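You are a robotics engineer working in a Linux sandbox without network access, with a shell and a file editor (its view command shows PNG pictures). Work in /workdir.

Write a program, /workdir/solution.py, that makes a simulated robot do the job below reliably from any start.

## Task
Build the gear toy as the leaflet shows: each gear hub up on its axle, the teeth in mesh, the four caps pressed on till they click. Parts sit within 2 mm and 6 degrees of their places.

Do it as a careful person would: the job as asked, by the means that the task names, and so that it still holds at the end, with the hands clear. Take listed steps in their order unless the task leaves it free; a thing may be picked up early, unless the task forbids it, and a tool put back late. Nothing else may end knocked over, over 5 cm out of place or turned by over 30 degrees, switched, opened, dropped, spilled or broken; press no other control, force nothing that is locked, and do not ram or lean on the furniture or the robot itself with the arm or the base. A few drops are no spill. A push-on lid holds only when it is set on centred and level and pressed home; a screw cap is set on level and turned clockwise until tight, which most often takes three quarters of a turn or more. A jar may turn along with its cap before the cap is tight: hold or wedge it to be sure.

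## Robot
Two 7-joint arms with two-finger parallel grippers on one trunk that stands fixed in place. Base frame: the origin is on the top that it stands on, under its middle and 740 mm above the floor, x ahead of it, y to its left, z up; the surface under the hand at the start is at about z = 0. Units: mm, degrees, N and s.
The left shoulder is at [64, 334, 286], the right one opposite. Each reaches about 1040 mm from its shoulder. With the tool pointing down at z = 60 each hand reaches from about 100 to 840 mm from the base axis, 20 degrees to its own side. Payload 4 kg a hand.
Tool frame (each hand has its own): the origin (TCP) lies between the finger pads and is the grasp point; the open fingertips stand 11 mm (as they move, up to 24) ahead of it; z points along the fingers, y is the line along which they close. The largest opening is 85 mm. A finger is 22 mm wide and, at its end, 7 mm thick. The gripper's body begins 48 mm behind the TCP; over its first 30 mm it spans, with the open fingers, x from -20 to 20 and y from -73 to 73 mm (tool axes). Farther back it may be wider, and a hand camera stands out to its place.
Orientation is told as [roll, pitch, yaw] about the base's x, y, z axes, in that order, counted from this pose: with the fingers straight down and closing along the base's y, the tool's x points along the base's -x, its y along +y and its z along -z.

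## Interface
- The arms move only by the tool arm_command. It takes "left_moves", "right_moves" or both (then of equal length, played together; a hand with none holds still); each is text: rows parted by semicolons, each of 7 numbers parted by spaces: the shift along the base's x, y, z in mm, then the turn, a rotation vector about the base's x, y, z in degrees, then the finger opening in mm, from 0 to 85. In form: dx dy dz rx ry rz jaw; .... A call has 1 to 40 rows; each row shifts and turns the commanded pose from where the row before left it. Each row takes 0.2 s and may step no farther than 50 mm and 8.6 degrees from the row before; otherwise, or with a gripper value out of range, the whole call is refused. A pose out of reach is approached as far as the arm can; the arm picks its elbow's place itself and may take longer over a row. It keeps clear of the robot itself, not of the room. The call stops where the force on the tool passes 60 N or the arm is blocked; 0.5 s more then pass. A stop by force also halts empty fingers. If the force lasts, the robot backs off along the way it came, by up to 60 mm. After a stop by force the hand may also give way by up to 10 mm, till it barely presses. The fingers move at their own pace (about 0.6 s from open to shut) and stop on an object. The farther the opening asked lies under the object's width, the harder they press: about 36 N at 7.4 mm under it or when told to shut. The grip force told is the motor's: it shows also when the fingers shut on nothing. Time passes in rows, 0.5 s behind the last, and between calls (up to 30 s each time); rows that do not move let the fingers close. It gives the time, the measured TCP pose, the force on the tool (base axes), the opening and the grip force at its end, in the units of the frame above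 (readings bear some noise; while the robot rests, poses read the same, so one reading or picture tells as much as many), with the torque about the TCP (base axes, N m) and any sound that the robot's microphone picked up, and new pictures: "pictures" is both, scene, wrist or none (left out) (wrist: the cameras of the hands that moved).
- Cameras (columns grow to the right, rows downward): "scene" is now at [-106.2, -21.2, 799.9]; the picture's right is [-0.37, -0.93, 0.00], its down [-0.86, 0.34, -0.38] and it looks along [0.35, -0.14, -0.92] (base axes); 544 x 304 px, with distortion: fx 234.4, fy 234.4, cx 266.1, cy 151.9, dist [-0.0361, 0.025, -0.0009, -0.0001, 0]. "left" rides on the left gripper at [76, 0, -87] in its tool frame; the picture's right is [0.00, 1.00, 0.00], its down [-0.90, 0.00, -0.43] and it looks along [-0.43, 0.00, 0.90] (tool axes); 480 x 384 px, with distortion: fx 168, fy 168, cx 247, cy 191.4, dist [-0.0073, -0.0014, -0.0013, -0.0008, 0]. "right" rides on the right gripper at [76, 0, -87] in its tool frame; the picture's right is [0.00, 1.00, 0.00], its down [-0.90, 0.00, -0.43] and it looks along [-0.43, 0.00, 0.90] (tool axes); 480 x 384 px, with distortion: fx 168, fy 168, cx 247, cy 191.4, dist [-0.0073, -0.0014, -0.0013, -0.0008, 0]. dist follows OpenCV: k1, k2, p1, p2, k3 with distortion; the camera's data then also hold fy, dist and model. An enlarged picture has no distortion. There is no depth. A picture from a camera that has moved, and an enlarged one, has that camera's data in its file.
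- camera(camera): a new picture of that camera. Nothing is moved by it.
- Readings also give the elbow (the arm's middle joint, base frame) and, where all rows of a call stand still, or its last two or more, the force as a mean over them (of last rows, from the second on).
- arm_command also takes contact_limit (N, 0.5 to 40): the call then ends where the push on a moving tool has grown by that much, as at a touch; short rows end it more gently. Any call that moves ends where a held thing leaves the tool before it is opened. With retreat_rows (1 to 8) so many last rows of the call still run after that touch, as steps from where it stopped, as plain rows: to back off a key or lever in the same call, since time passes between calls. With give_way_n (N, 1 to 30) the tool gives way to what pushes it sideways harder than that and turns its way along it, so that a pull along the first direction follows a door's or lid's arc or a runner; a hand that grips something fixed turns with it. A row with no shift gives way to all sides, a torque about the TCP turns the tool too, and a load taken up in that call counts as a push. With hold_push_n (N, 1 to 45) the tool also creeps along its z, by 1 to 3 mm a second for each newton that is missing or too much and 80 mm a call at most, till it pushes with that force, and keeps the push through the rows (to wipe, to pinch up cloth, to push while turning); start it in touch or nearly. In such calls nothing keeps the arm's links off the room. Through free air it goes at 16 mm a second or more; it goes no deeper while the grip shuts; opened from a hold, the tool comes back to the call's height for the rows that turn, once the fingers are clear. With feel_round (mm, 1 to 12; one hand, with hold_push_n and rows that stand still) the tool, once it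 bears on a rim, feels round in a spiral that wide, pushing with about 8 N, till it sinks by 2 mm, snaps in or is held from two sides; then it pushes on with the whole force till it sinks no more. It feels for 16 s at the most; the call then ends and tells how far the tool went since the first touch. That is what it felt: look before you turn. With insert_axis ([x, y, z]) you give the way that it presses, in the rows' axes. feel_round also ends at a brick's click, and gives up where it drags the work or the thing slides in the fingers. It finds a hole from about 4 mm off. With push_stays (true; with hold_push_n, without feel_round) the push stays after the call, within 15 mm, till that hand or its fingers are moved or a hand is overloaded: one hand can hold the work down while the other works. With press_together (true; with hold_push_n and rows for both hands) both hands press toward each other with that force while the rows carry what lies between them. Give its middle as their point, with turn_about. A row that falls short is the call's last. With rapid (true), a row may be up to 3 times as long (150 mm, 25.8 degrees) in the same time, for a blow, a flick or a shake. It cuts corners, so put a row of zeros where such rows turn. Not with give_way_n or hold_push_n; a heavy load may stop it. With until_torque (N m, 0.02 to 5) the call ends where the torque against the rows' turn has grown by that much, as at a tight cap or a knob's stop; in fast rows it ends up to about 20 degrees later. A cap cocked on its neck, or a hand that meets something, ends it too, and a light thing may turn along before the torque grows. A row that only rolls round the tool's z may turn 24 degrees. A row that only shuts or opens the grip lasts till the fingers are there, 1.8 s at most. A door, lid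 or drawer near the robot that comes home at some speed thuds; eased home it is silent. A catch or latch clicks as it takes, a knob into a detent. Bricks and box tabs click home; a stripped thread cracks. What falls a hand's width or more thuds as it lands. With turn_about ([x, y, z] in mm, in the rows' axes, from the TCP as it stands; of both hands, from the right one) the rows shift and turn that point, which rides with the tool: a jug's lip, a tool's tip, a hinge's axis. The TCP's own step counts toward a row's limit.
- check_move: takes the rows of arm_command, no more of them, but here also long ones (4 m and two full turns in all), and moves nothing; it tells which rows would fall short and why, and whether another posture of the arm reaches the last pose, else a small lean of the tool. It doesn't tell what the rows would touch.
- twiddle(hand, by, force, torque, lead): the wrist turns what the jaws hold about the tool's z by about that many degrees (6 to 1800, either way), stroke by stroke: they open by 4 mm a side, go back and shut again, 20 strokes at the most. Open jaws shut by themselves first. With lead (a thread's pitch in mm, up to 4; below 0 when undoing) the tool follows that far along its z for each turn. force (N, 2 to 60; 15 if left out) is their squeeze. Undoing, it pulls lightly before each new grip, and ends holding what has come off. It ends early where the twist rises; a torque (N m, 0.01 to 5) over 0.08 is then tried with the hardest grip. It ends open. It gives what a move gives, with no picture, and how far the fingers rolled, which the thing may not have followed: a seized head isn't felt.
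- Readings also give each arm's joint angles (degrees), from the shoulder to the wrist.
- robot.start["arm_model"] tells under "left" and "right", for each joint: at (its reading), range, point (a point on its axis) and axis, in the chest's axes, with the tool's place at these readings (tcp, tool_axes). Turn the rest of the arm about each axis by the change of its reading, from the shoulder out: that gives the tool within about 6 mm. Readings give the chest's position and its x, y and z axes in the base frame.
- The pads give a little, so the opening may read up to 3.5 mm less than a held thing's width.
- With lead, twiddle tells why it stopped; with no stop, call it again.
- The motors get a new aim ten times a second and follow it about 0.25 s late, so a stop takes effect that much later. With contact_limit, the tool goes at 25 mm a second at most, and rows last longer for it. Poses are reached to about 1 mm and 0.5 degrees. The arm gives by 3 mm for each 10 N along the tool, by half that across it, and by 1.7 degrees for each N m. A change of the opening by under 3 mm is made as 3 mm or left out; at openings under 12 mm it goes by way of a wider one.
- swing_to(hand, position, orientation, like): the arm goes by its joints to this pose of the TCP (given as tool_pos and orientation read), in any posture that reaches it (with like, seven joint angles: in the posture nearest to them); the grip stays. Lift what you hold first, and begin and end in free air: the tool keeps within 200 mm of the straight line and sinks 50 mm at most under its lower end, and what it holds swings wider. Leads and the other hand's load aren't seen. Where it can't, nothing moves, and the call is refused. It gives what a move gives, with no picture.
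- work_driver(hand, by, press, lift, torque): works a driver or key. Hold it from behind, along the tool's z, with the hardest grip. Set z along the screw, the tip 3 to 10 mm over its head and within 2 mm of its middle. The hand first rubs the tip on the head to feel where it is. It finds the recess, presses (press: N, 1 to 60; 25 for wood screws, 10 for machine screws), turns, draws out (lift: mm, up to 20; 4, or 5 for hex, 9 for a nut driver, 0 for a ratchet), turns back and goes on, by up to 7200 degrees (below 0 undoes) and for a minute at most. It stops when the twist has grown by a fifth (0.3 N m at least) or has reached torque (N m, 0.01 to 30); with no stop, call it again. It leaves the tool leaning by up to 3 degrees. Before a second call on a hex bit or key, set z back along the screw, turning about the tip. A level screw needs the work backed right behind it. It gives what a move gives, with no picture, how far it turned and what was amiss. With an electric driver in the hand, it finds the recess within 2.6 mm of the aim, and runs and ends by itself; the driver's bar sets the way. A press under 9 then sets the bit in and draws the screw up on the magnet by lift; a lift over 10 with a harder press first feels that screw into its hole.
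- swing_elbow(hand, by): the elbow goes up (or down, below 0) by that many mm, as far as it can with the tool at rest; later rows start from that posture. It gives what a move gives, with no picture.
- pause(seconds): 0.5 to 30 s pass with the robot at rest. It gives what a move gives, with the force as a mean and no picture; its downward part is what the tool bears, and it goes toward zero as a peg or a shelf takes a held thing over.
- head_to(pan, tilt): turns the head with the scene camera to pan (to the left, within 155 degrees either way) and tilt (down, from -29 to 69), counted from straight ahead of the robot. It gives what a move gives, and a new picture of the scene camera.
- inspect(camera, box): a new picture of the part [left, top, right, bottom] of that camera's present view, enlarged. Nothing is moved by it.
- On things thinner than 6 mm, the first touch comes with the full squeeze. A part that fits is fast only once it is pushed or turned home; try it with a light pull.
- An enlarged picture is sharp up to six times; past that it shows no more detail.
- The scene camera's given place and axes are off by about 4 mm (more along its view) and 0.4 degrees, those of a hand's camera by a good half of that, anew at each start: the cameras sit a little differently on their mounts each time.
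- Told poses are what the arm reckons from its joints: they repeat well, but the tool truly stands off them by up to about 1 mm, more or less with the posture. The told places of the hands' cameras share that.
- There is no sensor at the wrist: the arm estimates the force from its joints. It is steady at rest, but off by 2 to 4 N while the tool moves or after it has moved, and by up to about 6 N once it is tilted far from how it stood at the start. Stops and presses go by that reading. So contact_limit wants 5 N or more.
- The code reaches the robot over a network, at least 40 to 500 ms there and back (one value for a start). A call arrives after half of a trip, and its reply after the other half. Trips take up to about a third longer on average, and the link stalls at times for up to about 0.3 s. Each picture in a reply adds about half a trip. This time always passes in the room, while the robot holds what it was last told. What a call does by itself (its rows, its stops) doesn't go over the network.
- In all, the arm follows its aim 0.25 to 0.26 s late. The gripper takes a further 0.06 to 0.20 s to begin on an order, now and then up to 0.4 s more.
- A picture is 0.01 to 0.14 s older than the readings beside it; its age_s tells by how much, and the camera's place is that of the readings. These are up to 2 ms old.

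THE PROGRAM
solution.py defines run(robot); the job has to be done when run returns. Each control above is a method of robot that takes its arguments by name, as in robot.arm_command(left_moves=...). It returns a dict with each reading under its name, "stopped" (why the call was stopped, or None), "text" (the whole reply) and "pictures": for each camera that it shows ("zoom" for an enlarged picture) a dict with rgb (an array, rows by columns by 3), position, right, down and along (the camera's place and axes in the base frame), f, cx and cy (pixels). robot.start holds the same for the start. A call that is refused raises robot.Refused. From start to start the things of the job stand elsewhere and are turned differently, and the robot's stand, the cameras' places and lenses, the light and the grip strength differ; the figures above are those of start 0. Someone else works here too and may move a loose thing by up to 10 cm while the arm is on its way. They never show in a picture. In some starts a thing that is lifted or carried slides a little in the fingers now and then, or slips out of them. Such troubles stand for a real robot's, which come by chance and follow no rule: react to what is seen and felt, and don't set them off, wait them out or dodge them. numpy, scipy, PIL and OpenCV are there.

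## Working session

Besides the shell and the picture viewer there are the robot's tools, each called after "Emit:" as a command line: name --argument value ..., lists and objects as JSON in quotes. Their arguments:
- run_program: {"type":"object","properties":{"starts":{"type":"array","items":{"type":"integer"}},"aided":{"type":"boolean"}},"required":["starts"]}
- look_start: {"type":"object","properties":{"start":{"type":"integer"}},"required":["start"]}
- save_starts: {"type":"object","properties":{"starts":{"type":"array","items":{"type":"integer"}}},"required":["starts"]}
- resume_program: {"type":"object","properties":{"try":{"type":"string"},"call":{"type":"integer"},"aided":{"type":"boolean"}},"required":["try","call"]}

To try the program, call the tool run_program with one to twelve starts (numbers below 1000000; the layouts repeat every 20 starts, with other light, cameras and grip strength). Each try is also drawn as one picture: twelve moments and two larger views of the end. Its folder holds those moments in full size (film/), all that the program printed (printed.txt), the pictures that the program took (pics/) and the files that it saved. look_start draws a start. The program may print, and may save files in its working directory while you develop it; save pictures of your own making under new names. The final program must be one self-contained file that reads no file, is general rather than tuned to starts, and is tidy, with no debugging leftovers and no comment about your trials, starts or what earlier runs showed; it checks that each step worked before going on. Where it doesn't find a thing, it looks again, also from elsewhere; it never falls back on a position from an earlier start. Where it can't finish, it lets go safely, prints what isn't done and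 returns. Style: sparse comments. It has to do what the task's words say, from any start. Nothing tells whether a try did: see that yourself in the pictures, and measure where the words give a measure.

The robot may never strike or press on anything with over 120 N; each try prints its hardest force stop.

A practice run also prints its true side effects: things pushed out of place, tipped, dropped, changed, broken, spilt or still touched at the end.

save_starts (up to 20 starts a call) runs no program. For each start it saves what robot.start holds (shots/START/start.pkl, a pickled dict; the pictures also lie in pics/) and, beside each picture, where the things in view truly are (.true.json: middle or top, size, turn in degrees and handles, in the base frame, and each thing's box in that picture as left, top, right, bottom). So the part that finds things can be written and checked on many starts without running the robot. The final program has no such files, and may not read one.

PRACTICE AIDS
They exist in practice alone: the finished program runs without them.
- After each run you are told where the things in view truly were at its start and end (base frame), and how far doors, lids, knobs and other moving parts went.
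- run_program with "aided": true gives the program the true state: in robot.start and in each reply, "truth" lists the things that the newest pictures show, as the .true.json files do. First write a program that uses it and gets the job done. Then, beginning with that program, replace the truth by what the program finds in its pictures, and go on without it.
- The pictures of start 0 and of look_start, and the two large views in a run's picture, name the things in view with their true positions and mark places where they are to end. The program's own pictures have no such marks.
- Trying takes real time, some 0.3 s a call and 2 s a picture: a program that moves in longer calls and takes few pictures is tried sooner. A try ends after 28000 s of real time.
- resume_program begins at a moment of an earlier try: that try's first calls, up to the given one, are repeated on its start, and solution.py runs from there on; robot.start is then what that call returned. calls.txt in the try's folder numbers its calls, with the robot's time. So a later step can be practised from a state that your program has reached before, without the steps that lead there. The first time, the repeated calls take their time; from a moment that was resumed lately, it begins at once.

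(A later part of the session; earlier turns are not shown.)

```bash
cd /workdir && cat src/b_see.py
```

```text
# RGB weights that rise on a colour and vanish on grey; EITHER_WAY takes any change of colour.
TINTS = {"red": (1, -1, 0), "yellow": (0, 1, -1), "blue": (-0.5, -0.5, 1), "green": (-0.5, 1, -0.5)}
BRIGHT, WOOD, EITHER_WAY = (0.33, 0.33, 0.33), (1, 0, -1), (0, 0, 0)
HUES = {"red": (0, 16), "yellow": (47, 13), "blue": (218, 22), "green": (132, 35)}

# Swaps the two faces of a gear's plate.
FLIP = Pose(PLATE * Z, turn(X, 180))

Edges = namedtuple("Edges", "points tangents tints")
Matches = namedtuple("Matches", "view points pixels normals tried")
Fit = namedtuple("Fit", "pose share matches")


def box(low, high):
    return np.array([[x, y, z] for x in (low[0], high[0]) for y in (low[1], high[1]) for z in (low[2], high[2])], float)


def drum(radius, bottom, top, xy=(0, 0)):
    return ring(radius, np.array([[bottom], [top]]), around(20))[0].reshape(-1, 3) + (*xy, 0)


class View:
    """A picture with its camera's pose, and the solids known to stand in front of the work."""

    def __init__(self, picture, error=Pose(), screens=()):
        self.image = picture["rgb"].astype(np.float32)
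        self.f, self.centre = picture["f"], np.array([picture["cx"], picture["cy"]])
        self.told = Pose(picture["position"], Rotation.from_matrix(
            np.array([picture["right"], picture["down"], picture["along"]]).T).as_matrix())
        self.pose = self.told @ error
        self.screens = list(screens)
        self.size = np.array(self.image.shape[1::-1])

    def local(self, points):
        return (points - self.pose.pos) @ self.pose.rot

    def project(self, points):
        q = self.local(points)
        return q[..., :2] / np.maximum(q[..., 2:], 1.0) * self.f + self.centre

    def sample(self, pixels):
        pixels = np.clip(pixels, -9, 9999).astype(np.float32)
        return cv2.remap(self.image, pixels[..., 0], pixels[..., 1], cv2.INTER_LINEAR)

    def cut(self, solid):
        """The piece of a convex solid that lies ahead of the camera."""
        depth = self.local(solid)[:, 2] - 20
        ahead, behind = solid[depth > 0], solid[depth <= 0]
        share = depth[depth > 0, None] / (depth[depth > 0, None] - depth[depth <= 0])
        return np.vstack([ahead, *(ahead[:, None] + share[..., None] * (behind - ahead[:, None]))])

    def in_line(self, point, z):
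        """Where the line of sight through a point is at a given height."""
        return point + (point - self.pose.pos) * (z - point[2]) / (point[2] - self.pose.z)

    def shows(self, points, solids=(), margin=3):
        """Which points lie within the picture and are not covered by a convex solid."""
        free = np.full(self.size[::-1], 255, np.uint8)
        for solid in (*self.screens, *solids):
            ahead = self.cut(solid)
            if len(ahead):
                hull = cv2.convexHull(self.project(ahead).astype(np.int32))
                cv2.fillConvexPoly(free, hull, 0)
                cv2.polylines(free, [hull], True, 0, 2 * margin)
        pixels = self.project(points)
        inside = ((pixels > margin) & (pixels < self.size - 1 - margin)).all(-1)
        u, v = np.moveaxis(np.where(inside[..., None], pixels, 0).astype(int), -1, 0)
        return inside & (free[v, u] > 0)

    def scale(self, point):
        return self.f / max(self.local(point)[2], 1.0)


class Plan:
    """A view redrawn as a map of a level plane, with colours relative to the table's grey."""

    def __init__(self, view, z, low, high, step=1.0):
        self.low, self.step, self.z = np.array(low, float), step, z
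        x, y = np.meshgrid(np.arange(low[0], high[0], step), np.arange(low[1], high[1], step), indexing="ij")
        points = np.stack([x, y, np.full_like(x, z)], -1)
        self.valid = view.shows(points, margin=1)
        rgb = view.sample(view.project(points)) + 4
        seen = rgb[self.valid] if self.valid.any() else np.ones((1, 3))
        grey = np.median(seen[seen.sum(1) >= 0.4 * np.percentile(seen.sum(1), 80)], 0)
        self.rgb = np.where(self.valid[..., None], rgb / grey, 1).astype(np.float32)
        self.hue, self.saturation, self.value = cv2.split(cv2.cvtColor(self.rgb, cv2.COLOR_RGB2HSV))

    def place(self, index):
        return np.r_[self.low + self.step * np.array(index), self.z]

    def coloured(self, colour, least=0.4):
        middle, spread = HUES[colour]
        least += 0.2 * (colour == "yellow")
        return (np.abs(wrap(self.hue - middle)) < spread) & (self.saturation > least) & (self.value > 0.25)

    def shifter(self, layer, reach):
        """A function that gives the layer as seen at an offset from each cell."""
        pad = int(reach / self.step) + 2
        padded = np.pad(layer.astype(np.float32), pad, mode="edge")

        def shifted(offset):
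            i, j = np.rint(np.asarray(offset[:2]) / self.step).astype(int) + pad
            return padded[i:i + layer.shape[0], j:j + layer.shape[1]]
        return shifted

    def best_pose(self, score, yaws):
        best = -np.inf, None
        for yaw in yaws:
            scores = score(turn(Z, yaw))
            index = np.unravel_index(scores.argmax(), scores.shape)
            if scores[index] > best[0]:
                best = scores[index], Pose.level(self.place(index), 0, yaw)
        return best


def edges(points, tangents, tint):
    """Edge points; seen from the camera, the tinted side lies to the left of the tangents."""
    points, tangents = points.reshape(-1, 3), tangents.reshape(-1, 3)
    return Edges(points, tangents, np.tile(np.float32(tint), (len(points), 1)))


def kept(part, keep):
    return Edges(*(column[keep] for column in part))


def join(parts):
    return Edges(*(np.concatenate(column) for column in zip(*parts)))


def pitch_radius(colour):
    return MODULE * TEETH[colour] / 2


def tip_radius(colour):
    return pitch_radius(colour) + MODULE


def crank_solid():
    return drum(CRANK_R, PLATE, CRANK_TOP, (CRANK_AT, 0))


def gear_solids(colour):
    solids = [drum(tip_radius(colour), 0, PLATE), drum(HUB_R, PLATE, HUB_TOP)]
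    return solids + [crank_solid()] * (colour == "red")


def cap_solid():
    radii, heights = np.array(CAP_PROFILE).T
    return ring(radii[:, None], heights[:, None], around(48))[0].reshape(-1, 3)


def facing(view, pose, xy=(0, 0)):
    eye = pose.inverse().apply(view.pose.pos)
    return np.radians(bearing(eye[:2] - xy)), np.linalg.norm(eye[:2] - xy)


def hub_edges(view, pose, colour, xy=(0, 0), z=0.0):
    """The two arcs where the hub's dark side meets the coloured faces."""
    toward, distance = facing(view, pose, xy)
    angles = toward + np.linspace(-1.1, 1.1, 20 if distance > 35 else 0)
    top, tangents = ring(HUB_R, HUB_TOP, angles)
    foot = ring(HUB_R, PLATE, angles)[0]
    return edges(np.stack([top, foot]) + (*xy, z), np.stack([tangents, -tangents]), TINTS[colour])


def tooth_edges(colour, z):
    n, pitch, pressure = TEETH[colour], pitch_radius(colour), np.radians(25)

    def half_width(radius):
        angle = np.arccos(np.minimum(pitch * np.cos(pressure) / radius, 1))
        return 2.08 / pitch + np.tan(pressure) - pressure - np.tan(angle) + angle

    radii, teeth = pitch + np.array([-2.0, -0.5, 1.0, 2.2]), around(n)[:, None]
    parts = [edges(*ring(pitch - 1.25 * MODULE, z, teeth + np.pi / n), TINTS[colour])]
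    for side in (1, -1):
        a, b = (ring(r, z, teeth + side * half_width(r))[0] for r in (radii, radii - 0.01 * side))
        parts.append(edges(a, unit(b - a), TINTS[colour]))
    return join(parts)


def hole_edges(colour, z):
    points, tangents = ring(HOLE_R, z, around(20))
    return edges(points, -tangents, TINTS[colour])


def shows_underside(view, pose):
    return (view.pose.pos - pose.pos) @ pose.axis < 0


def gear_model(colour, on_axle=False, covers=()):
    teeth = tooth_edges(colour, PLATE)
    face = join([teeth, hole_edges(colour, PLATE)])
    underside = Edges(FLIP.apply(face.points), face.tangents @ FLIP.rot.T, face.tints)

    def model(view, pose):
        if shows_underside(view, pose):
            return kept(underside, view.shows(pose.apply(underside.points), covers))
        tall = [pose.apply(solid) for solid in gear_solids(colour)[1:]]
        hub = join([hub_edges(view, pose, colour)] + [hole_edges(colour, HUB_TOP)] * (not on_axle))
        return join([kept(teeth, view.shows(pose.apply(teeth.points), [*tall, *covers])),
                     kept(hub, view.shows(pose.apply(hub.points), tall[1:]))])
    return model


def outline_edges(view, pose, solid, tint, count=60):
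    """The silhouette of a convex solid."""
    pixels = view.project(pose.apply(solid))
    order = cv2.convexHull(pixels.astype(np.float32), clockwise=True, returnPoints=False).ravel()
    order = np.r_[order, order[0]]
    length = np.r_[0, np.cumsum(np.linalg.norm(np.diff(pixels[order], axis=0), axis=1))]
    marks = (np.arange(count) + 0.5) / count * length[-1]
    a, b = (np.stack([np.interp(marks + d, length, solid[order, k]) for k in range(3)], 1)
            for d in (0, 0.002 * length[-1]))
    return edges(a, unit(b - a), tint)


def cap_model(tint):
    solid = cap_solid()

    def model(view, pose):
        parts = [outline_edges(view, pose, solid, tint)]
        if unit(view.pose.pos - pose.pos) @ pose.axis < -0.3:
            parts.append(edges(*ring(HOLE_R, 0, around(20)), BRIGHT))
        parts = join(parts)
        return kept(parts, view.shows(pose.apply(parts.points)))
    return model


def board_outline(z, spacing=8.0):
    parts = []
    for k in range(4):
        along, out = turn(Z, 90 * k)[:, :2].T
        half = abs(along[:2] @ BOARD_HALF) - BOARD_CORNER - 2
        steps = np.linspace(-half, half, int(2 * half / spacing))[:, None]
        points = steps * along - out * abs(out[:2] @ BOARD_HALF) + z * Z
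        parts.append(edges(points, np.tile(along, (len(points), 1)), BRIGHT))
    return join(parts)


def axle_pose(colour, z=SEAT, yaw=0.0):
    return Pose.level(AXLES[colour], z, yaw)


def board_model(gears, caps):
    """The board with what sits on it; gears maps a colour to its turn on the board."""
    outline = board_outline(BOARD_TOP)
    solids = {c: [drum(AXLE_R, SEAT, AXLE_TOP, AXLES[c])] for c in COLOURS}
    for colour, yaw in gears.items():
        solids[colour] += [axle_pose(colour, SEAT, yaw).apply(solid) for solid in gear_solids(colour)]
    for colour in caps:
        solids[colour].append(axle_pose(colour, CAP_SEAT).apply(cap_solid()))

    def model(view, pose):
        parts = [(outline, sum(solids.values(), []))]
        for colour, xy in AXLES.items():
            covers = [solid for c in COLOURS if c != colour for solid in solids[c]]
            if colour in gears:
                covers += solids["red"][3:4] * (colour == "red")
                parts.append((hub_edges(view, pose, colour, xy, SEAT), covers))
            else:
                points, tangents = ring(WASHER_R, SEAT - 0.4, around(32))
                parts.append((edges(points + (*xy, 0), tangents, TINTS[colour]), covers + solids[colour]))
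            if colour not in caps:
                pin = np.vstack([drum(AXLE_R, SEAT, AXLE_TOP - 1, xy), drum(AXLE_R - 1, SEAT, AXLE_TOP, xy)])
                side = outline_edges(view, pose, pin, EITHER_WAY, 60)
                lowest = CAP_SEAT + 2 if colour in gears else SEAT + 12
                parts.append((kept(side, side.points[:, 2] > lowest), []))
        return join(kept(part, view.shows(pose.apply(part.points), map(pose.apply, covers))) for part, covers in parts)
    return model


def match(view, model, pose, reach):
    """Looks across each edge of the model, reach mm either way, for the edge in the picture."""
    points, tangents, tints = model(view, pose)
    pixels = view.project(pose.apply(points))
    if len(points) < 8:
        return Matches(view, points[:0], pixels[:0], pixels[:0], len(points))
    along = unit(view.project(pose.apply(points + 0.05 * tangents)) - pixels)
    normals = np.stack([-along[:, 1], along[:, 0]], 1)
    scale = view.scale(pose.pos)
    reach = max(reach * scale, 2.5)
    steps = np.arange(-np.ceil(reach) - 3, np.ceil(reach) + 3.1, 0.5)
    across = pixels[:, None] + steps[:, None] * normals[:, None]
    profile = np.mean([view.sample(across + k * along[:, None]) for k in (-1, 0, 1)], 0)
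    slope = ndi.gaussian_filter1d(profile, 2.0, axis=1, order=1, mode="nearest") * 2
    fall = np.where(tints.any(1)[:, None], -(slope * tints[:, None]).sum(2), np.linalg.norm(slope, axis=2) / 1.7)
    peaks = (fall[:, 1:-1] > fall[:, :-2]) & (fall[:, 1:-1] >= fall[:, 2:]) & (np.abs(steps[1:-1]) <= reach)
    best = (peaks * fall[:, 1:-1] * (1 - 0.5 * np.abs(steps[1:-1]) / reach)).argmax(1)
    rows = np.arange(len(points))
    before, top, after = (fall[rows, best + k] for k in range(3))
    found = peaks[rows, best] & (top > 1.5) & (top > 0.12 * np.percentile(top, 75))
    found &= ((across > 0) & (across < view.size - 1)).all((1, 2))
    offset = steps[best + 1] + 0.25 * (before - after) / np.minimum(before - 2 * top + after, -1e-6)
    return Matches(view, points[found], (pixels + offset[:, None] * normals)[found], normals[found], len(points))


def misses(matches, pose):
    return ((matches.view.project(pose.apply(matches.points)) - matches.pixels) * matches.normals).sum(1)


def nudged(pose, twist):
    return Pose(pose.pos + twist[:3], turn(twist[3:]) @ pose.rot)


def fit(views, model, guess, freedom, reaches, frame=np.eye(3), start=None):
    """The pose at which the model's edges lie best on the pictures.

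    freedom says how far it may stray from the guess: three shifts and three turns in the given frame."""
    pose = start or guess
    stiffness = np.kron(np.eye(2), frame).T / np.array(freedom)[:, None]
    for reach in reaches:
        found = [match(view, model, pose, reach) for view in views]
        for narrowing in (0.5, 0.3, 0.2, 0.2):
            stray = np.r_[pose.pos - guess.pos, rotvec(pose.rot @ guess.rot.T)]
            normal, pull = stiffness.T @ stiffness, stiffness.T @ stiffness @ stray
            for m in found:
                miss = misses(m, pose)
                jac = np.stack([misses(m, nudged(pose, 0.01 * e)) - miss for e in np.eye(6)], 1) / 0.01
                spread = max(narrowing * reach * m.view.scale(pose.pos), 0.7)
                weight = 1 / (1 + (miss / spread) ** 2) ** 2 * min(1, 60 / max(len(miss), 1)) / 0.3
                normal += jac.T @ (jac * weight[:, None])
                pull += jac.T @ (miss * weight)
            pose = nudged(pose, -np.linalg.solve(normal, pull))
    hits = sum((np.abs(misses(m, pose)) < max(1.2, 0.3 * m.view.scale(pose.pos))).sum() for m in found)
    return Fit(pose, hits / max(sum(m.tried for m in found), 30), found)


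def tooth_search(view, colour, guess, reach, covers=()):
    """Shifts and turns a gear within its plane to where its teeth stand out best; also tells how well."""
    n, pitch = TEETH[colour], pitch_radius(colour)
    angles = around(6 * n)
    circle = ring(pitch + np.array([[-1.5], [0.5]]), PLATE, angles)[0].reshape(-1, 3)
    grid = np.arange(-reach, reach + 0.1, 1.0)
    shifts = np.array([(x, y, 0) for x in grid for y in grid])
    points = guess.apply(shifts[:, None] + circle)
    tint = view.sample(view.project(points)) @ np.float32(TINTS[colour])
    seen = view.shows(points, covers)
    tint = (tint - (tint * seen).sum(1, keepdims=True) / np.maximum(seen.sum(1, keepdims=True), 1)) * seen
    wave = tint @ np.tile(np.exp(1j * n * angles), 2)
    best = np.abs(wave).argmax()
    return guess @ Pose.level(shifts[best], 0, np.degrees(np.angle(wave[best])) / n), abs(wave[best])


def crank_search(view, pose):
    """Turns the red gear by whole teeth till its crank lies on the one in the picture."""
    options = [pose @ Pose.level((0, 0), 0, yaw) for yaw in np.degrees(around(TEETH["red"]))]
    knob = np.vstack([drum(3.5, z, z + 4, (CRANK_AT, 0)) for z in (14, 22, 28)])
    points = np.array([option.apply(knob) for option in options])
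    r, g, b = np.moveaxis(np.log(view.sample(view.project(points)) + 8), -1, 0)
    wood = np.clip(np.minimum(g - b, 0.45 - np.abs(r - g - 0.25)), -0.1, 0.3)
    return options[(wood * view.shows(points)).mean(1).argmax()]


ON_TABLE, TUMBLED = (9, 9, 2.0, 0.3, 0.3, 9), (9, 9, 15, 10, 10, 9)


def fit_gear(view, colour, guess, reach, freedom=ON_TABLE, on_axle=False, covers=(), held_by=None, known=False):
    """Finds a gear near a guess; of a known or held gear, the guess has the crank right."""
    face = FLIP if shows_underside(view, guess) else Pose()
    pose = tooth_search(view, colour, guess @ face, reach, covers)[0] @ face
    if colour == "red" and not (known or held_by or face is FLIP):
        pose = crank_search(view, pose)
    return fit([view], gear_model(colour, on_axle, covers), pose, freedom, (2.0, 1.2, 0.8, 0.6), (held_by or pose).rot)


def best_of(fits):
    return max(fits, key=lambda f: f.share)


def tumbled_gear_fits(view, colour, spot):
    """Tries a gear either side up, at many slopes and heights on the line of sight through a spot."""
    slopes = [np.eye(3)] + [tipped(heading, slope) for slope in range(12, 61, 12) for heading in range(0, 360, 30)]
    starts = [tooth_search(view, colour, Pose(view.in_line(spot, z) - PLATE * rot[:, 2], rot), 12)
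              for z in (14, 36) for rot in slopes]
    starts.sort(key=lambda start: -start[1])
    rough = [fit_gear(view, colour, pose @ face, 1, TUMBLED) for pose, _ in starts[:10] for face in (Pose(), FLIP)]
    return [fit_gear(view, colour, f.pose, 1, TUMBLED) for f in rough]


def colour_spots(plan, colour):
    area = np.pi * pitch_radius(colour) ** 2
    mask = cv2.morphologyEx(plan.coloured(colour).astype(np.uint8), cv2.MORPH_CLOSE, np.ones((7, 7)))
    _, _, stats, centres = cv2.connectedComponentsWithStats(mask)
    sizes = stats[1:, 4] * plan.step ** 2
    return [plan.place(centre[::-1]) for size, centre in zip(sizes, centres[1:]) if 0.25 * area < size < 2.4 * area]


def wood_spots(plan):
    """Places of cap-sized spots that are more wood-coloured than what lies round them."""
    r, g, b = cv2.split(np.log(cv2.GaussianBlur(plan.rgb, (0, 0), 2.5 / plan.step)))
    warm = r - b
    beside = plan.shifter(warm, 21)
    contrast = warm - np.sort([beside(p) for p in ring(20, 0, around(12))[0]], 0)[-3]
    contrast *= (g - b > 0.3 * warm) & (g - b < 0.85 * warm) & (warm < 1.2) & (plan.value > 0.3)
    contrast = cv2.GaussianBlur(np.maximum(contrast, 0), (0, 0), 3 / plan.step)
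    peaks = (contrast > 0.1) & (contrast == ndi.maximum_filter(contrast, int(15 / plan.step)))
    return [plan.place(index) for index in np.argwhere(peaks)]


def spots_of(plan, kind):
    return wood_spots(plan) if kind == "cap" else colour_spots(plan, kind)


def fit_cap(views, guess, depth=1.0, reaches=(4, 3, 2, 1.2, 0.8)):
    turns = (10, 10, 15) if 5 < guess.tilt < 175 else (0.1, 0.1, 0.1)
    fits = [fit(views, cap_model(tint), guess, (9, 9, depth, *turns), reaches) for tint in (WOOD, EITHER_WAY)]
    found = fits[1] if fits[1].share > fits[0].share + 0.1 else fits[0]
    return found._replace(share=found.share - min(2 * stray_dark(views[-1], found.pose), 0.2))


def stray_dark(view, pose):
    """The share of a cap's face in the picture that is as dark as its hole, but lies elsewhere."""
    grid = np.array(list(product(np.linspace(-1, 1, 9), repeat=2)))
    sight = unit(pose.apply(CAP_R * Z) - view.pose.pos)
    across = unit(np.cross(sight, view.pose.rot[:, 0]))
    points = pose.apply(CAP_R * Z) + 7.5 * grid[np.hypot(*grid.T) <= 1] @ [across, np.cross(sight, across)]
    red = view.sample(view.project(points)[None])[0, :, 0]
    dark = red < 0.3 * np.percentile(red, 80)
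    if sight @ pose.axis > 0.1:
        dark &= np.linalg.norm(np.cross(points - pose.pos, sight), axis=1) > HOLE_R + 1
    return dark.mean()


def tumbled_cap_fits(view, spot, floors):
    """Tries a cap in each way that it can rest, on floors of given heights."""
    turns = [tipped(heading, tilt) for tilt in CAP_RESTS for heading in (range(0, 360, 30) if tilt % 180 else [0])]
    starts = [Pose(view.in_line(spot, floor + CAP_R) - CAP_R * rot[:, 2], rot) for floor in floors for rot in turns]
    return [fit_cap([view], start, 1.5, (6, 4, 3, 2, 1.2, 0.8)) for start in starts]


def fit_upright(view, kind, spot):
    if kind == "cap":
        return fit_cap([view], Pose.level(spot), reaches=(6, 4, 3, 2, 1.2, 0.8))
    return fit_gear(view, kind, Pose.level(spot), 9)


def find_board(view, low, high):
    plan = Plan(view, BOARD_TOP, low, high, 3.0)
    light = plan.shifter(np.log(plan.rgb.mean(2)), 140)
    tinted = {c: plan.shifter(ndi.maximum_filter(plan.coloured(c, 0.25), 5), 140) for c in COLOURS}
    points, tangents, _ = board_outline(0, 18)
    outward = np.cross(tangents, Z)

    def score(rot):
        steps = [np.clip(light(rot @ (p - 5 * n)) - light(rot @ (p + 6 * n)), 0, 0.15) for p, n in zip(points, outward)]
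        colours = [tinted[c](rot @ (*AXLES[c], 0)) for c in COLOURS]
        return np.mean(steps, 0) / 0.15 + 0.5 * np.mean(colours, 0)

    best, pose = plan.best_pose(score, range(0, 360, 4))
    return best, pose


def find_leaflet(view, low, high):
    """The middle of the leaflet's foot, with x pointing behind it."""
    plan = Plan(view, 0, low, high, 3.0)
    light = plan.shifter(np.log(plan.rgb.mean(2)), 290)

    def score(rot):
        def step(ys):
            rises = [np.maximum(light(rot @ (3, y, 0)), light(rot @ (7, y, 0))) - light(rot @ (-4, y, 0)) for y in ys]
            return np.clip(rises, 0, 0.1).mean(0) / 0.1
        beyond = LEAFLET_HALF + np.arange(10, 60, 10)
        return step(np.linspace(-200, 200, 21)) - 0.25 * step(beyond) - 0.25 * step(-beyond)

    best, pose = plan.best_pose(score, np.arange(-21, 22, 1.5))
    return best, pose
```

```bash
cd /workdir && cat src/d_arm.py src/e_room.py
```

```text
Posture = namedtuple("Posture", "elbow wrist span twist bend roll")


def fingertip(width):
    return np.interp(width, (25, 50, 85), (TIP, 20.8, 10.7))


def hand_solids(width):
    """The convex pieces of the gripper that its camera sees, in the tool's frame."""
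    tip, y = fingertip(width), width / 2
    finger = [box((-11, y, tip - 38), (11, y + 7, tip)), box((-8, y, tip - 38), (8, y + 15, tip - 5)),
              np.vstack([box((-15, y + 3, tip - 50), (15, y + 27, tip - 33)), box((-20, 6, -75), (20, 68, -62))])]
    return [box((-36, -42, -80), (36, 42, -62)), *finger, *(solid * (1, -1, 1) for solid in finger)]


@cache
def hand_spheres(width):
    """Rows of x, y, z and radius that fill the fingers, the body and the camera."""
    tip, y = fingertip(width), width / 2
    finger = [(x, y + thick, tip - up, 0) for x in np.linspace(-11, 11, 5) for thick in (0, 7) for up in (0, 9, 19, 30)]
    finger += [(0, y + 7, tip - up, 8) for up in (13, 21, 29)] + [(0, y + 13, tip - 45, 16), (0, y / 2 + 31, -66, 22)]
    body = [(0, 0, -back, 46) for back in (105, 145, 195, 250, WRIST)] + [(81, 0, -98, 28)]
    return np.vstack([finger, np.array(finger) * (1, -1, 1, 1), body])


def placed(pose, spheres):
    return np.c_[pose.apply(spheres[:, :3]), spheres[:, 3]]


class Camera:
    def __init__(self, robot, name, picture):
        self.robot, self.name = robot, name
        self.whole = View(picture)
        self.error = Pose()

    def zoom(self, points, screens=(), moved=Pose()):
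        """An enlarged picture of some points; moved is how the camera has gone since its first picture."""
        pixels = self.whole.project(moved.inverse().apply(points))
        low = np.clip(pixels.min(0), 0, self.whole.size - 24)
        high = np.clip(pixels.max(0), low + 24, self.whole.size)
        reply = self.robot.inspect(camera=self.name, box=[int(v) for v in (*low, *high)])
        return View(reply["pictures"]["zoom"], self.error, screens)


class Arm:
    def __init__(self, robot, side):
        self.robot, self.side = robot, side
        start = robot.start
        model = start["arm_model"][side]
        chest = Pose(start["chest position"], np.array(start["chest axes"]).T)
        self.points, self.axes = chest.apply(model["point"]), np.array(model["axis"]) @ chest.rot.T
        self.zero = np.array(model["at"])
        self.zero_pose = chest @ Pose(model["tcp"], np.array(model["tool_axes"]).T)
        self.shoulder = np.array([*self.points[0, :2], self.points[1, 2]])
        self.outward = np.sign(self.shoulder[1])
        self.roll_sign = np.sign(self.axes[6] @ self.zero_pose.rot[:, 2])
        self.offset, self.offsets = np.zeros(3), {}
        self.read(start)
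        self.aim = self.pose
        self.jaw = min(round(self.width), 85)
        self.camera = Camera(robot, side, start["pictures"][side])
        self.agree_with(self.camera.whole)
        spot = self.shoulder + turn(Z, 35 * self.outward) @ (420, 0, 0)
        self.parked = self.upright((*spot[:2], 340), 180 + 90 * self.outward)
        self.upper_arm = np.linspace(self.shoulder, self.posture(self.parked).elbow, 12)
        self.calibrated = False
        self.load = self.taken = None
        self.barred, self.blocked = [], []

    def read(self, reply):
        rpy = Rotation.from_euler("xyz", reply[self.side + "_orientation"], degrees=True)
        self.reading = tuple(reply[self.side + "_tool_pos"])
        self.pose = Pose(self.reading + self.offset, rpy.as_matrix() @ DOWN)
        self.force = np.array(reply[self.side + "_force"])
        self.width = reply[self.side + "_width"]
        self.joints = np.array(reply[self.side + "_joint angles"])
        self.stopped, self.text = reply["stopped"], reply["text"]

    def agree_with(self, view):
        """The camera's told place stands a little off the tool's reading; poses are kept in the camera's terms."""
        self.pose = view.told @ CAMERA_MOUNT.inverse()
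        self.offsets[self.reading] = self.pose.pos - self.reading
        offset = np.mean(list(self.offsets.values())[-6:], 0)
        self.aim, self.offset = self.aim.shifted(offset - self.offset), offset

    def zoom(self, points, screens=()):
        screens = [*screens, *(self.pose.apply(solid) for solid in hand_solids(self.width))]
        view = self.camera.zoom(points, screens, self.pose @ CAMERA_MOUNT @ self.camera.whole.told.inverse())
        self.agree_with(view)
        return view

    def held(self):
        return Part(self.load.kind, self.pose @ self.load.pose)

    def azimuth(self, pos):
        return bearing(pos[:2] - self.shoulder[:2])

    def upright(self, pos, roll):
        return tool_pose(pos, self.azimuth(np.asarray(pos)) + roll)

    def posture(self, pose):
        """How the arm holds a pose with its elbow straight up; the last joint's roll runs from 0 to 360."""
        fingers = pose.axis
        wrist = pose.pos - WRIST * fingers
        span = np.linalg.norm(wrist - self.shoulder)
        along = (wrist - self.shoulder) / span
        foot = (span ** 2 + UPPER_ARM ** 2 - FOREARM ** 2) / (2 * span)
        elbow = self.shoulder + foot * along + np.sqrt(max(UPPER_ARM ** 2 - foot ** 2, 0)) * unit(Z - along[2] * along)
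        forearm, side = unit(wrist - elbow), unit(np.cross(Z, along))
        hinge = np.cross(forearm, fingers)
        twist, bend = bearing((hinge @ side, fingers @ side)), bearing((forearm @ fingers, np.linalg.norm(hinge)))
        roll = bearing((hinge @ pose.rot[:, 1], -hinge @ pose.rot[:, 0]))
        # A steeply leaning hand whose last joint would be near its stop has the wrist bent the other way.
        if pose.tilt < 140 and abs(roll) < 60 and abs(twist) > 30:
            twist, bend, roll = wrap(twist + 180), -bend, roll + 180
        return Posture(elbow, wrist, span, twist, bend, roll % 360)

    def reaches(self, pose, spare=0.0):
        if any(np.linalg.norm(pose.xy - bar.xy) < 30 and pose.axis @ bar.axis > 0.994 and pose.angle(bar) < 40
               for bar in self.barred) or any(np.linalg.norm(pose.xy - xy) < 60 for xy in self.blocked):
            return False
        p = self.posture(pose)
        return (250 + spare < p.span < 722 - spare and abs(wrap(p.twist + 180 * (p.bend < 0))) < 120
                and 4 < abs(p.bend) < 112 and abs(p.roll - 180) < 168 - 2 * spare)

    def spheres(self, pose, width):
        p = self.posture(pose)
        forearm = np.linspace(np.r_[p.elbow, 45], np.r_[p.wrist, 45], 6)
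        return np.vstack([placed(pose, hand_spheres(round(width))), forearm])

    def forward(self, joints):
        link, points, axes = Pose(), [], []
        for point, axis, angle in zip(self.points, self.axes, joints - self.zero):
            points.append(link.apply(point))
            axes.append(link.rot @ axis)
            rot = turn(axis, angle)
            link = link @ Pose(point - rot @ point, rot)
        return link @ self.zero_pose, np.array(points), np.array(axes)

    def solve(self, pose):
        """Joint angles for a pose, with the elbow up."""
        p = self.posture(pose)
        heading = self.azimuth(p.wrist)
        upper, fore = np.array([p.elbow - self.shoulder, p.wrist - p.elbow]) @ turn(Z, heading)
        slopes = bearing(upper[[2, 0]]), bearing(fore[[2, 0]])
        signs = np.sign([self.axes[0, 2], self.axes[4] @ (self.points[5] - self.points[3])])
        joints = np.array([signs[0] * heading, slopes[0], 0, (slopes[1] - slopes[0]) % 360,
                           signs[1] * p.twist, p.bend, self.roll_sign * (180 - p.roll)])
        free = [0, 1, 3, 4, 5, 6]
        for _ in range(8):
            tool, points, axes = self.forward(joints)
            error = np.r_[(pose.pos - tool.pos) / 300, np.radians(rotvec(pose.rot @ tool.rot.T))]
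            jac = np.hstack([np.cross(axes, tool.pos - points) / 300, axes]).T[:, free]
            joints[free] += np.degrees(np.linalg.solve(jac.T @ jac + 1e-3 * np.eye(6), jac.T @ error))
        return joints

    def command(self, rows, **options):
        text = ";".join(" ".join(f"{v:.3f}" for v in (*row, self.jaw)) for row in rows)
        self.read(self.robot.arm_command(**{self.side + "_moves": text}, **options))

    def move(self, goal, step=25.0, **options):
        """Goes along a straight line; False if the arm was stopped or fell short."""
        start = self.aim
        shift, spin = goal.pos - start.pos, rotvec(goal.rot @ start.rot.T)
        count = min(int(max(np.linalg.norm(shift) / step, np.linalg.norm(spin) / 6)) + 1, 39)
        self.command([np.r_[shift, spin] / count] * count + [np.zeros(6)], **options)
        sprung = np.linalg.norm(self.force) > 6
        if not self.stopped and self.pose.distance(goal) < (18 if sprung else 4):
            self.aim = goal
            return True
        self.aim = self.pose
        if "on the row's line" in self.text and np.linalg.norm(spin) < 1:
            self.aim = goal.shifted(unit(shift) * ((self.pose.pos - goal.pos) @ unit(shift)))
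        return False

    def swing(self, pose):
        rpy = Rotation.from_matrix(pose.rot @ DOWN).as_euler("xyz", degrees=True)
        try:
            self.read(self.robot.swing_to(hand=self.side, position=(pose.pos - self.offset).tolist(),
                                          orientation=rpy.tolist(), like=self.solve(pose).tolist()))
        except self.robot.Refused:
            return False
        arrived = not self.stopped and self.pose.distance(pose) < 3
        self.aim = pose if arrived else self.pose
        return arrived

    def grip(self, opening):
        self.jaw = opening
        self.command([np.zeros(6)] * 2)


class Part(namedtuple("Part", "kind pose")):
    """A cap, or a gear of some colour."""

    @property
    def radius(self):
        return CAP_R if self.kind == "cap" else tip_radius(self.kind)

    @property
    def solids(self):
        return [self.pose.apply(solid) for solid in ([cap_solid()] if self.kind == "cap" else gear_solids(self.kind))]

    @property
    def bottom(self):
        return np.vstack(self.solids)[:, 2].min()

    @property
    def middle(self):
        return self.pose.apply((CAP_R if self.kind == "cap" else PLATE / 2) * Z)

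    @property
    def by_rim(self):
        """An overturned gear is gripped by its teeth, any other by its hub."""
        return self.kind != "cap" and self.pose.tilt > 90

    @property
    def lying(self):
        """Whether it can be gripped only across its slope."""
        return (self.kind == "cap" or self.by_rim) and 20 < self.pose.tilt < 168

    @property
    def width(self):
        return 2 * (self.radius if self.kind == "cap" or self.by_rim else HUB_R)

    @property
    def opening(self):
        return min(self.width + 18, 85)

    @property
    def footing(self):
        """The frame in which it is gripped; this turns only with parts that have to be gripped a certain way."""
        pose = self.pose
        if self.kind == "cap" or self.by_rim:
            pose = Pose.level(self.middle, self.middle[2] - CAP_R * (not self.by_rim), bearing(pose.axis) * self.lying)
        elif pose.tilt < 4:
            pose = Pose.level(pose.xy, pose.z, pose.yaw * (self.kind == "red"))
        elif self.kind != "red":
            pose = Pose(pose.pos, tipped(bearing(pose.axis), pose.tilt))
        return pose.at_height(0) if pose.z < 4 and pose.tilt < 4 else pose

    def stands_like(self, other, within):
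        a, b = self.footing, other.footing
        return a.distance(b) < within and a.angle(b) < 10 and abs(self.pose.tilt - other.pose.tilt) < 20

    def hold(self, yaw, lean=0.0):
        """The tool's pose for a grip, relative to the footing."""
        tool, slope = tool_pose((0, 0, 0), yaw, lean), np.sin(np.radians(lean))
        lowest = 2.5 if self.kind == "cap" else PLATE + 2
        tips = 9 * tool.axis if self.by_rim else turn(Z, yaw) @ (-8 * slope, 0, lowest + 11 * abs(slope))
        return tool.shifted(tips - fingertip(self.width) * tool.axis)

    def grip_yaws(self):
        """A hub creeps round in the fingers till they lie on two of its flats; the crank marks those of the red one."""
        if self.lying:
            return 0, 180, -10, 10, 170, 190
        return np.degrees(around(HUB_FLATS * (1 if self.kind == "red" else 2)))

    def squared(self):
        """Where the shutting fingers bring a part that is given in the tool's frame."""
        axis = self.pose.axis
        rot = turn(np.cross(axis, unit(axis * (1, 0, 1))), np.degrees(1)) @ self.pose.rot
        part = Part(self.kind, Pose(rot=rot))
        return Part(self.kind, part.pose.shifted(self.middle * (1, 0, 1) - part.middle))

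    def settled(self):
        """How it comes to rest on the table when it is let go so."""
        tilt, heading = self.pose.tilt, bearing(self.pose.axis)
        rests = CAP_RESTS[1:] if self.kind == "cap" else [180]
        final = 0 if tilt < righting_tilt(self.kind) + 1 else min(rests, key=lambda rest: abs(rest - tilt))
        part = Part(self.kind, Pose(rot=tipped(heading, final - tilt) @ self.pose.rot))
        return Part(self.kind, part.pose.shifted((*(self.middle - part.middle)[:2], -part.bottom)))

    def gap(self, spheres):
        posts = [((0, 0), CAP_R, CAP_TOP)]
        if self.kind != "cap":
            posts = [((0, 0), self.radius, PLATE), ((0, 0), HUB_R, HUB_TOP)] + [CRANK] * (self.kind == "red")
        local = placed(self.pose.inverse(), spheres)
        return min(gap_to_post(local, *post) for post in posts)


def righting_tilt(kind):
    """The steepest tilt from which a part that is let go on the table falls upright."""
    return 28 if kind == "cap" else 70


def gap_to_post(spheres, xy, radius, top):
    beside, beyond = np.linalg.norm(spheres[:, :2] - xy, axis=1) - radius, np.abs(spheres[:, 2] - top / 2) - top / 2
    return (np.maximum(beside, beyond) - spheres[:, 3]).min(initial=np.inf)


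class Room:
    """What is known to stand where, and how much room that leaves."""

    def __init__(self, arms):
        self.arms = arms
        self.leaflet = self.board = None
        self.gears, self.caps, self.home, self.loose = {}, set(), set(), []
        self.refuted = []
        self.half_width = 470.0

    def other(self, arm):
        return self.arms[arm is self.arms[0]]

    def fitted(self):
        return [*(Part(c, self.board @ axle_pose(c, SEAT, yaw)) for c, yaw in self.gears.items()),
                *(Part("cap", self.board @ axle_pose(c, CAP_SEAT)) for c in self.caps)]

    def axle_solids(self):
        return [self.board.apply(drum(AXLE_R + 1, SEAT, AXLE_TOP, xy)) for xy in AXLES.values()]

    def screens(self):
        """All that is known to hide loose parts, or to look like one."""
        washers = [self.board.apply(drum(WASHER_R, BOARD_TOP, SEAT, xy)) for xy in AXLES.values()]
        return [self.leaflet_solid(), *washers, *self.axle_solids(), *(s for p in self.fitted() for s in p.solids)]

    def missing(self):
        kinds = [c for c in COLOURS if c not in self.gears] + ["cap"] * (4 - len(self.caps))
        for part in self.loose:
            if part.kind in kinds:
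                kinds.remove(part.kind)
        return kinds

    def wall(self):
        return self.leaflet.pos[0] + LEAFLET_DEPTH

    def admits(self, part):
        """Whether something seen may be a missing part: it is on the table, and is not one that is known."""
        xy = part.middle[:2]
        return (part.kind in self.missing() and xy[0] < self.wall() - 15
                and all(np.linalg.norm(xy - p.middle[:2]) > 12 for p in self.loose if p.kind == part.kind))

    def beyond_board(self, point):
        return (np.abs(self.board.inverse().apply(point)[:2]) - BOARD_HALF).max()

    def oddity(self, part):
        """How much it counts against a fit that a part would not stay so."""
        if part.kind == "cap":
            return min(np.abs(CAP_RESTS - part.pose.tilt).min() / 100, 0.15)
        points = np.vstack(part.solids[:2])
        lowest = points[points[:, 2] < points[:, 2].min() + 3]
        rests = any(abs(point[2] - z) < 4 for point in lowest[::3] for z in self.floors(point, part.kind))
        return 0.15 * (not rests) + 0.03 * part.by_rim

    def floors(self, point, kind):
        """The heights of what a part may rest on near a point."""
        beyond = self.beyond_board(point)
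        gears = [p.pose.z + PLATE for p in (*self.loose, *self.fitted())
                 if p.kind not in ("cap", kind) and np.linalg.norm(p.pose.xy - point[:2]) < p.radius + 12]
        return {z for z, near in ((0.0, beyond > -8), (BOARD_TOP, beyond < 20)) if near} | set(np.round(gears))

    def leaflet_solid(self):
        foot = box((-4, -LEAFLET_HALF - 4, 0), (LEAFLET_DEPTH, LEAFLET_HALF + 4, 0))
        top = box((LEAFLET_TOP * np.tan(LEAFLET_LEAN), -LEAFLET_HALF, LEAFLET_TOP), (LEAFLET_DEPTH, LEAFLET_HALF, LEAFLET_TOP))
        return self.leaflet.apply(np.vstack([foot, top]))

    def tall_gap(self, arm, spheres):
        """The distance to the mast, the shoulders, the parked arm, the leaflet, the wall and what stands aside."""
        x, y, z, radius = spheres.T
        gaps = [gap_to_post(spheres, (0, 0), MAST_R, 760), gap_to_post(spheres, (0, 0), FOOT_R, 40),
                (cdist(self.other(arm).upper_arm, spheres[:, :3]) - radius).min() - FOOT_R - 10]
        for shoulder in (each.shoulder[:2] for each in self.arms):
            gaps += [gap_to_post(spheres, shoulder, FOOT_R, 330), gap_to_post(spheres[z > 100], shoulder, FOOT_R + 15, 345)]
        beside = self.half_width - np.abs(y) if self.leaflet else -np.inf
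        gaps.append((np.maximum(beside, z - LEAFLET_TOP - 20) - radius).min())
        if self.leaflet:
            gaps.append(self.wall() - (x + radius).max())
            x, y, z, radius = placed(self.leaflet.inverse(), spheres).T
            sides = z * np.sin(LEAFLET_LEAN) - x * np.cos(LEAFLET_LEAN), np.abs(y) - LEAFLET_HALF, z - LEAFLET_TOP
            gaps.append((np.max(sides, 0) - radius).min() - 4)
        return min(gaps)

    def low_gap(self, spheres, but_at=None):
        """The distance to the board and the parts, but for those that stand at the given place."""
        x, y, z, radius = placed(self.board.inverse(), spheres).T
        gaps = [(np.max([np.abs(x) - BOARD_HALF[0], np.abs(y) - BOARD_HALF[1], z - BOARD_TOP], 0) - radius).min()]

        def spared(xy):
            return but_at is not None and np.linalg.norm(xy - but_at) < 6

        axles = [(self.board @ axle_pose(c)).xy for c in COLOURS]
        gaps += [gap_to_post(spheres, xy, AXLE_R, AXLE_TOP) for xy in axles if not spared(xy)]
        for part in (*self.loose, *self.fitted()):
            if not spared(part.middle[:2]):
                gaps.append(part.gap(spheres))
            elif part.kind == "red":
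                gaps.append(gap_to_post(placed(part.pose.inverse(), spheres), *CRANK))
        return min(gaps)

    def has_room(self, arm, pose, width, spare):
        """Whether an arm reaches a pose above the kit with something to spare."""
        return arm.reaches(pose, 0.7 * spare) and self.tall_gap(arm, arm.spheres(pose, width)) > spare

    def gap(self, arm, pose, width, but_at=None):
        spheres = arm.spheres(pose, width)
        if (spheres[:, 2] - spheres[:, 3]).min() < 0.5:
            return -np.inf
        return min(self.tall_gap(arm, spheres), self.low_gap(spheres, but_at))

    def sweeps_clear(self, arm, start, end):
        """Whether a swing between two sets of joint angles stays above the kit and clear of the rest."""
        for joints in np.linspace(start, end, int(np.abs(end - start).max() / 4) + 3)[1:-1]:
            pose = arm.forward(joints)[0]
            spheres = arm.spheres(pose, arm.width)
            if arm.load:
                points = np.vstack(Part(arm.load.kind, pose @ arm.load.pose).solids)[::2]
                spheres = np.vstack([spheres, np.c_[points, np.zeros(len(points))]])
            if (spheres[:, 2] - spheres[:, 3]).min() < SWING_FLOOR or self.tall_gap(arm, spheres) < 0:
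                return False
        return True

    def routes(self, arm, goal):
        """Clear series of swings to a pose, the shortest first."""
        start, first, last = arm.pose, arm.joints, arm.solve(goal)
        if self.sweeps_clear(arm, first, last):
            yield [goal]
        heights = {min(max(start.z, goal.z) + rise, 360) for rise in (0, 50, 250)}
        stops = [pose.at_height(z) for pose in (start, goal) for z in heights if z > pose.z + 5]
        rolls = {np.clip(arm.posture(pose).roll, 20, 340) for pose in (start, goal)}
        stops += [arm.upright((x, y * arm.outward, z), roll) for x, y in ((290, 0), (360, 300))
                  for z in (min(heights), max(heights)) for roll in rolls]
        stops = [start, goal, *filter(arm.reaches, stops)]
        joints = [first, last, *map(arm.solve, stops[2:])]
        lengths = np.array([[np.linalg.norm(a - b) + 15 for a in joints] for b in joints])
        is_clear = cache(lambda i, j: self.sweeps_clear(arm, joints[i], joints[j]))
        ways = [(0, *vias, 1) for n in (1, 2, 3) for vias in permutations(range(2, len(stops)), n)]
        for way in sorted(ways, key=lambda w: lengths[w[:-1], w[1:]].sum()):
            if all(is_clear(i, j) for i, j in zip(way, way[1:])):
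                yield [stops[i] for i in way[1:]]
```

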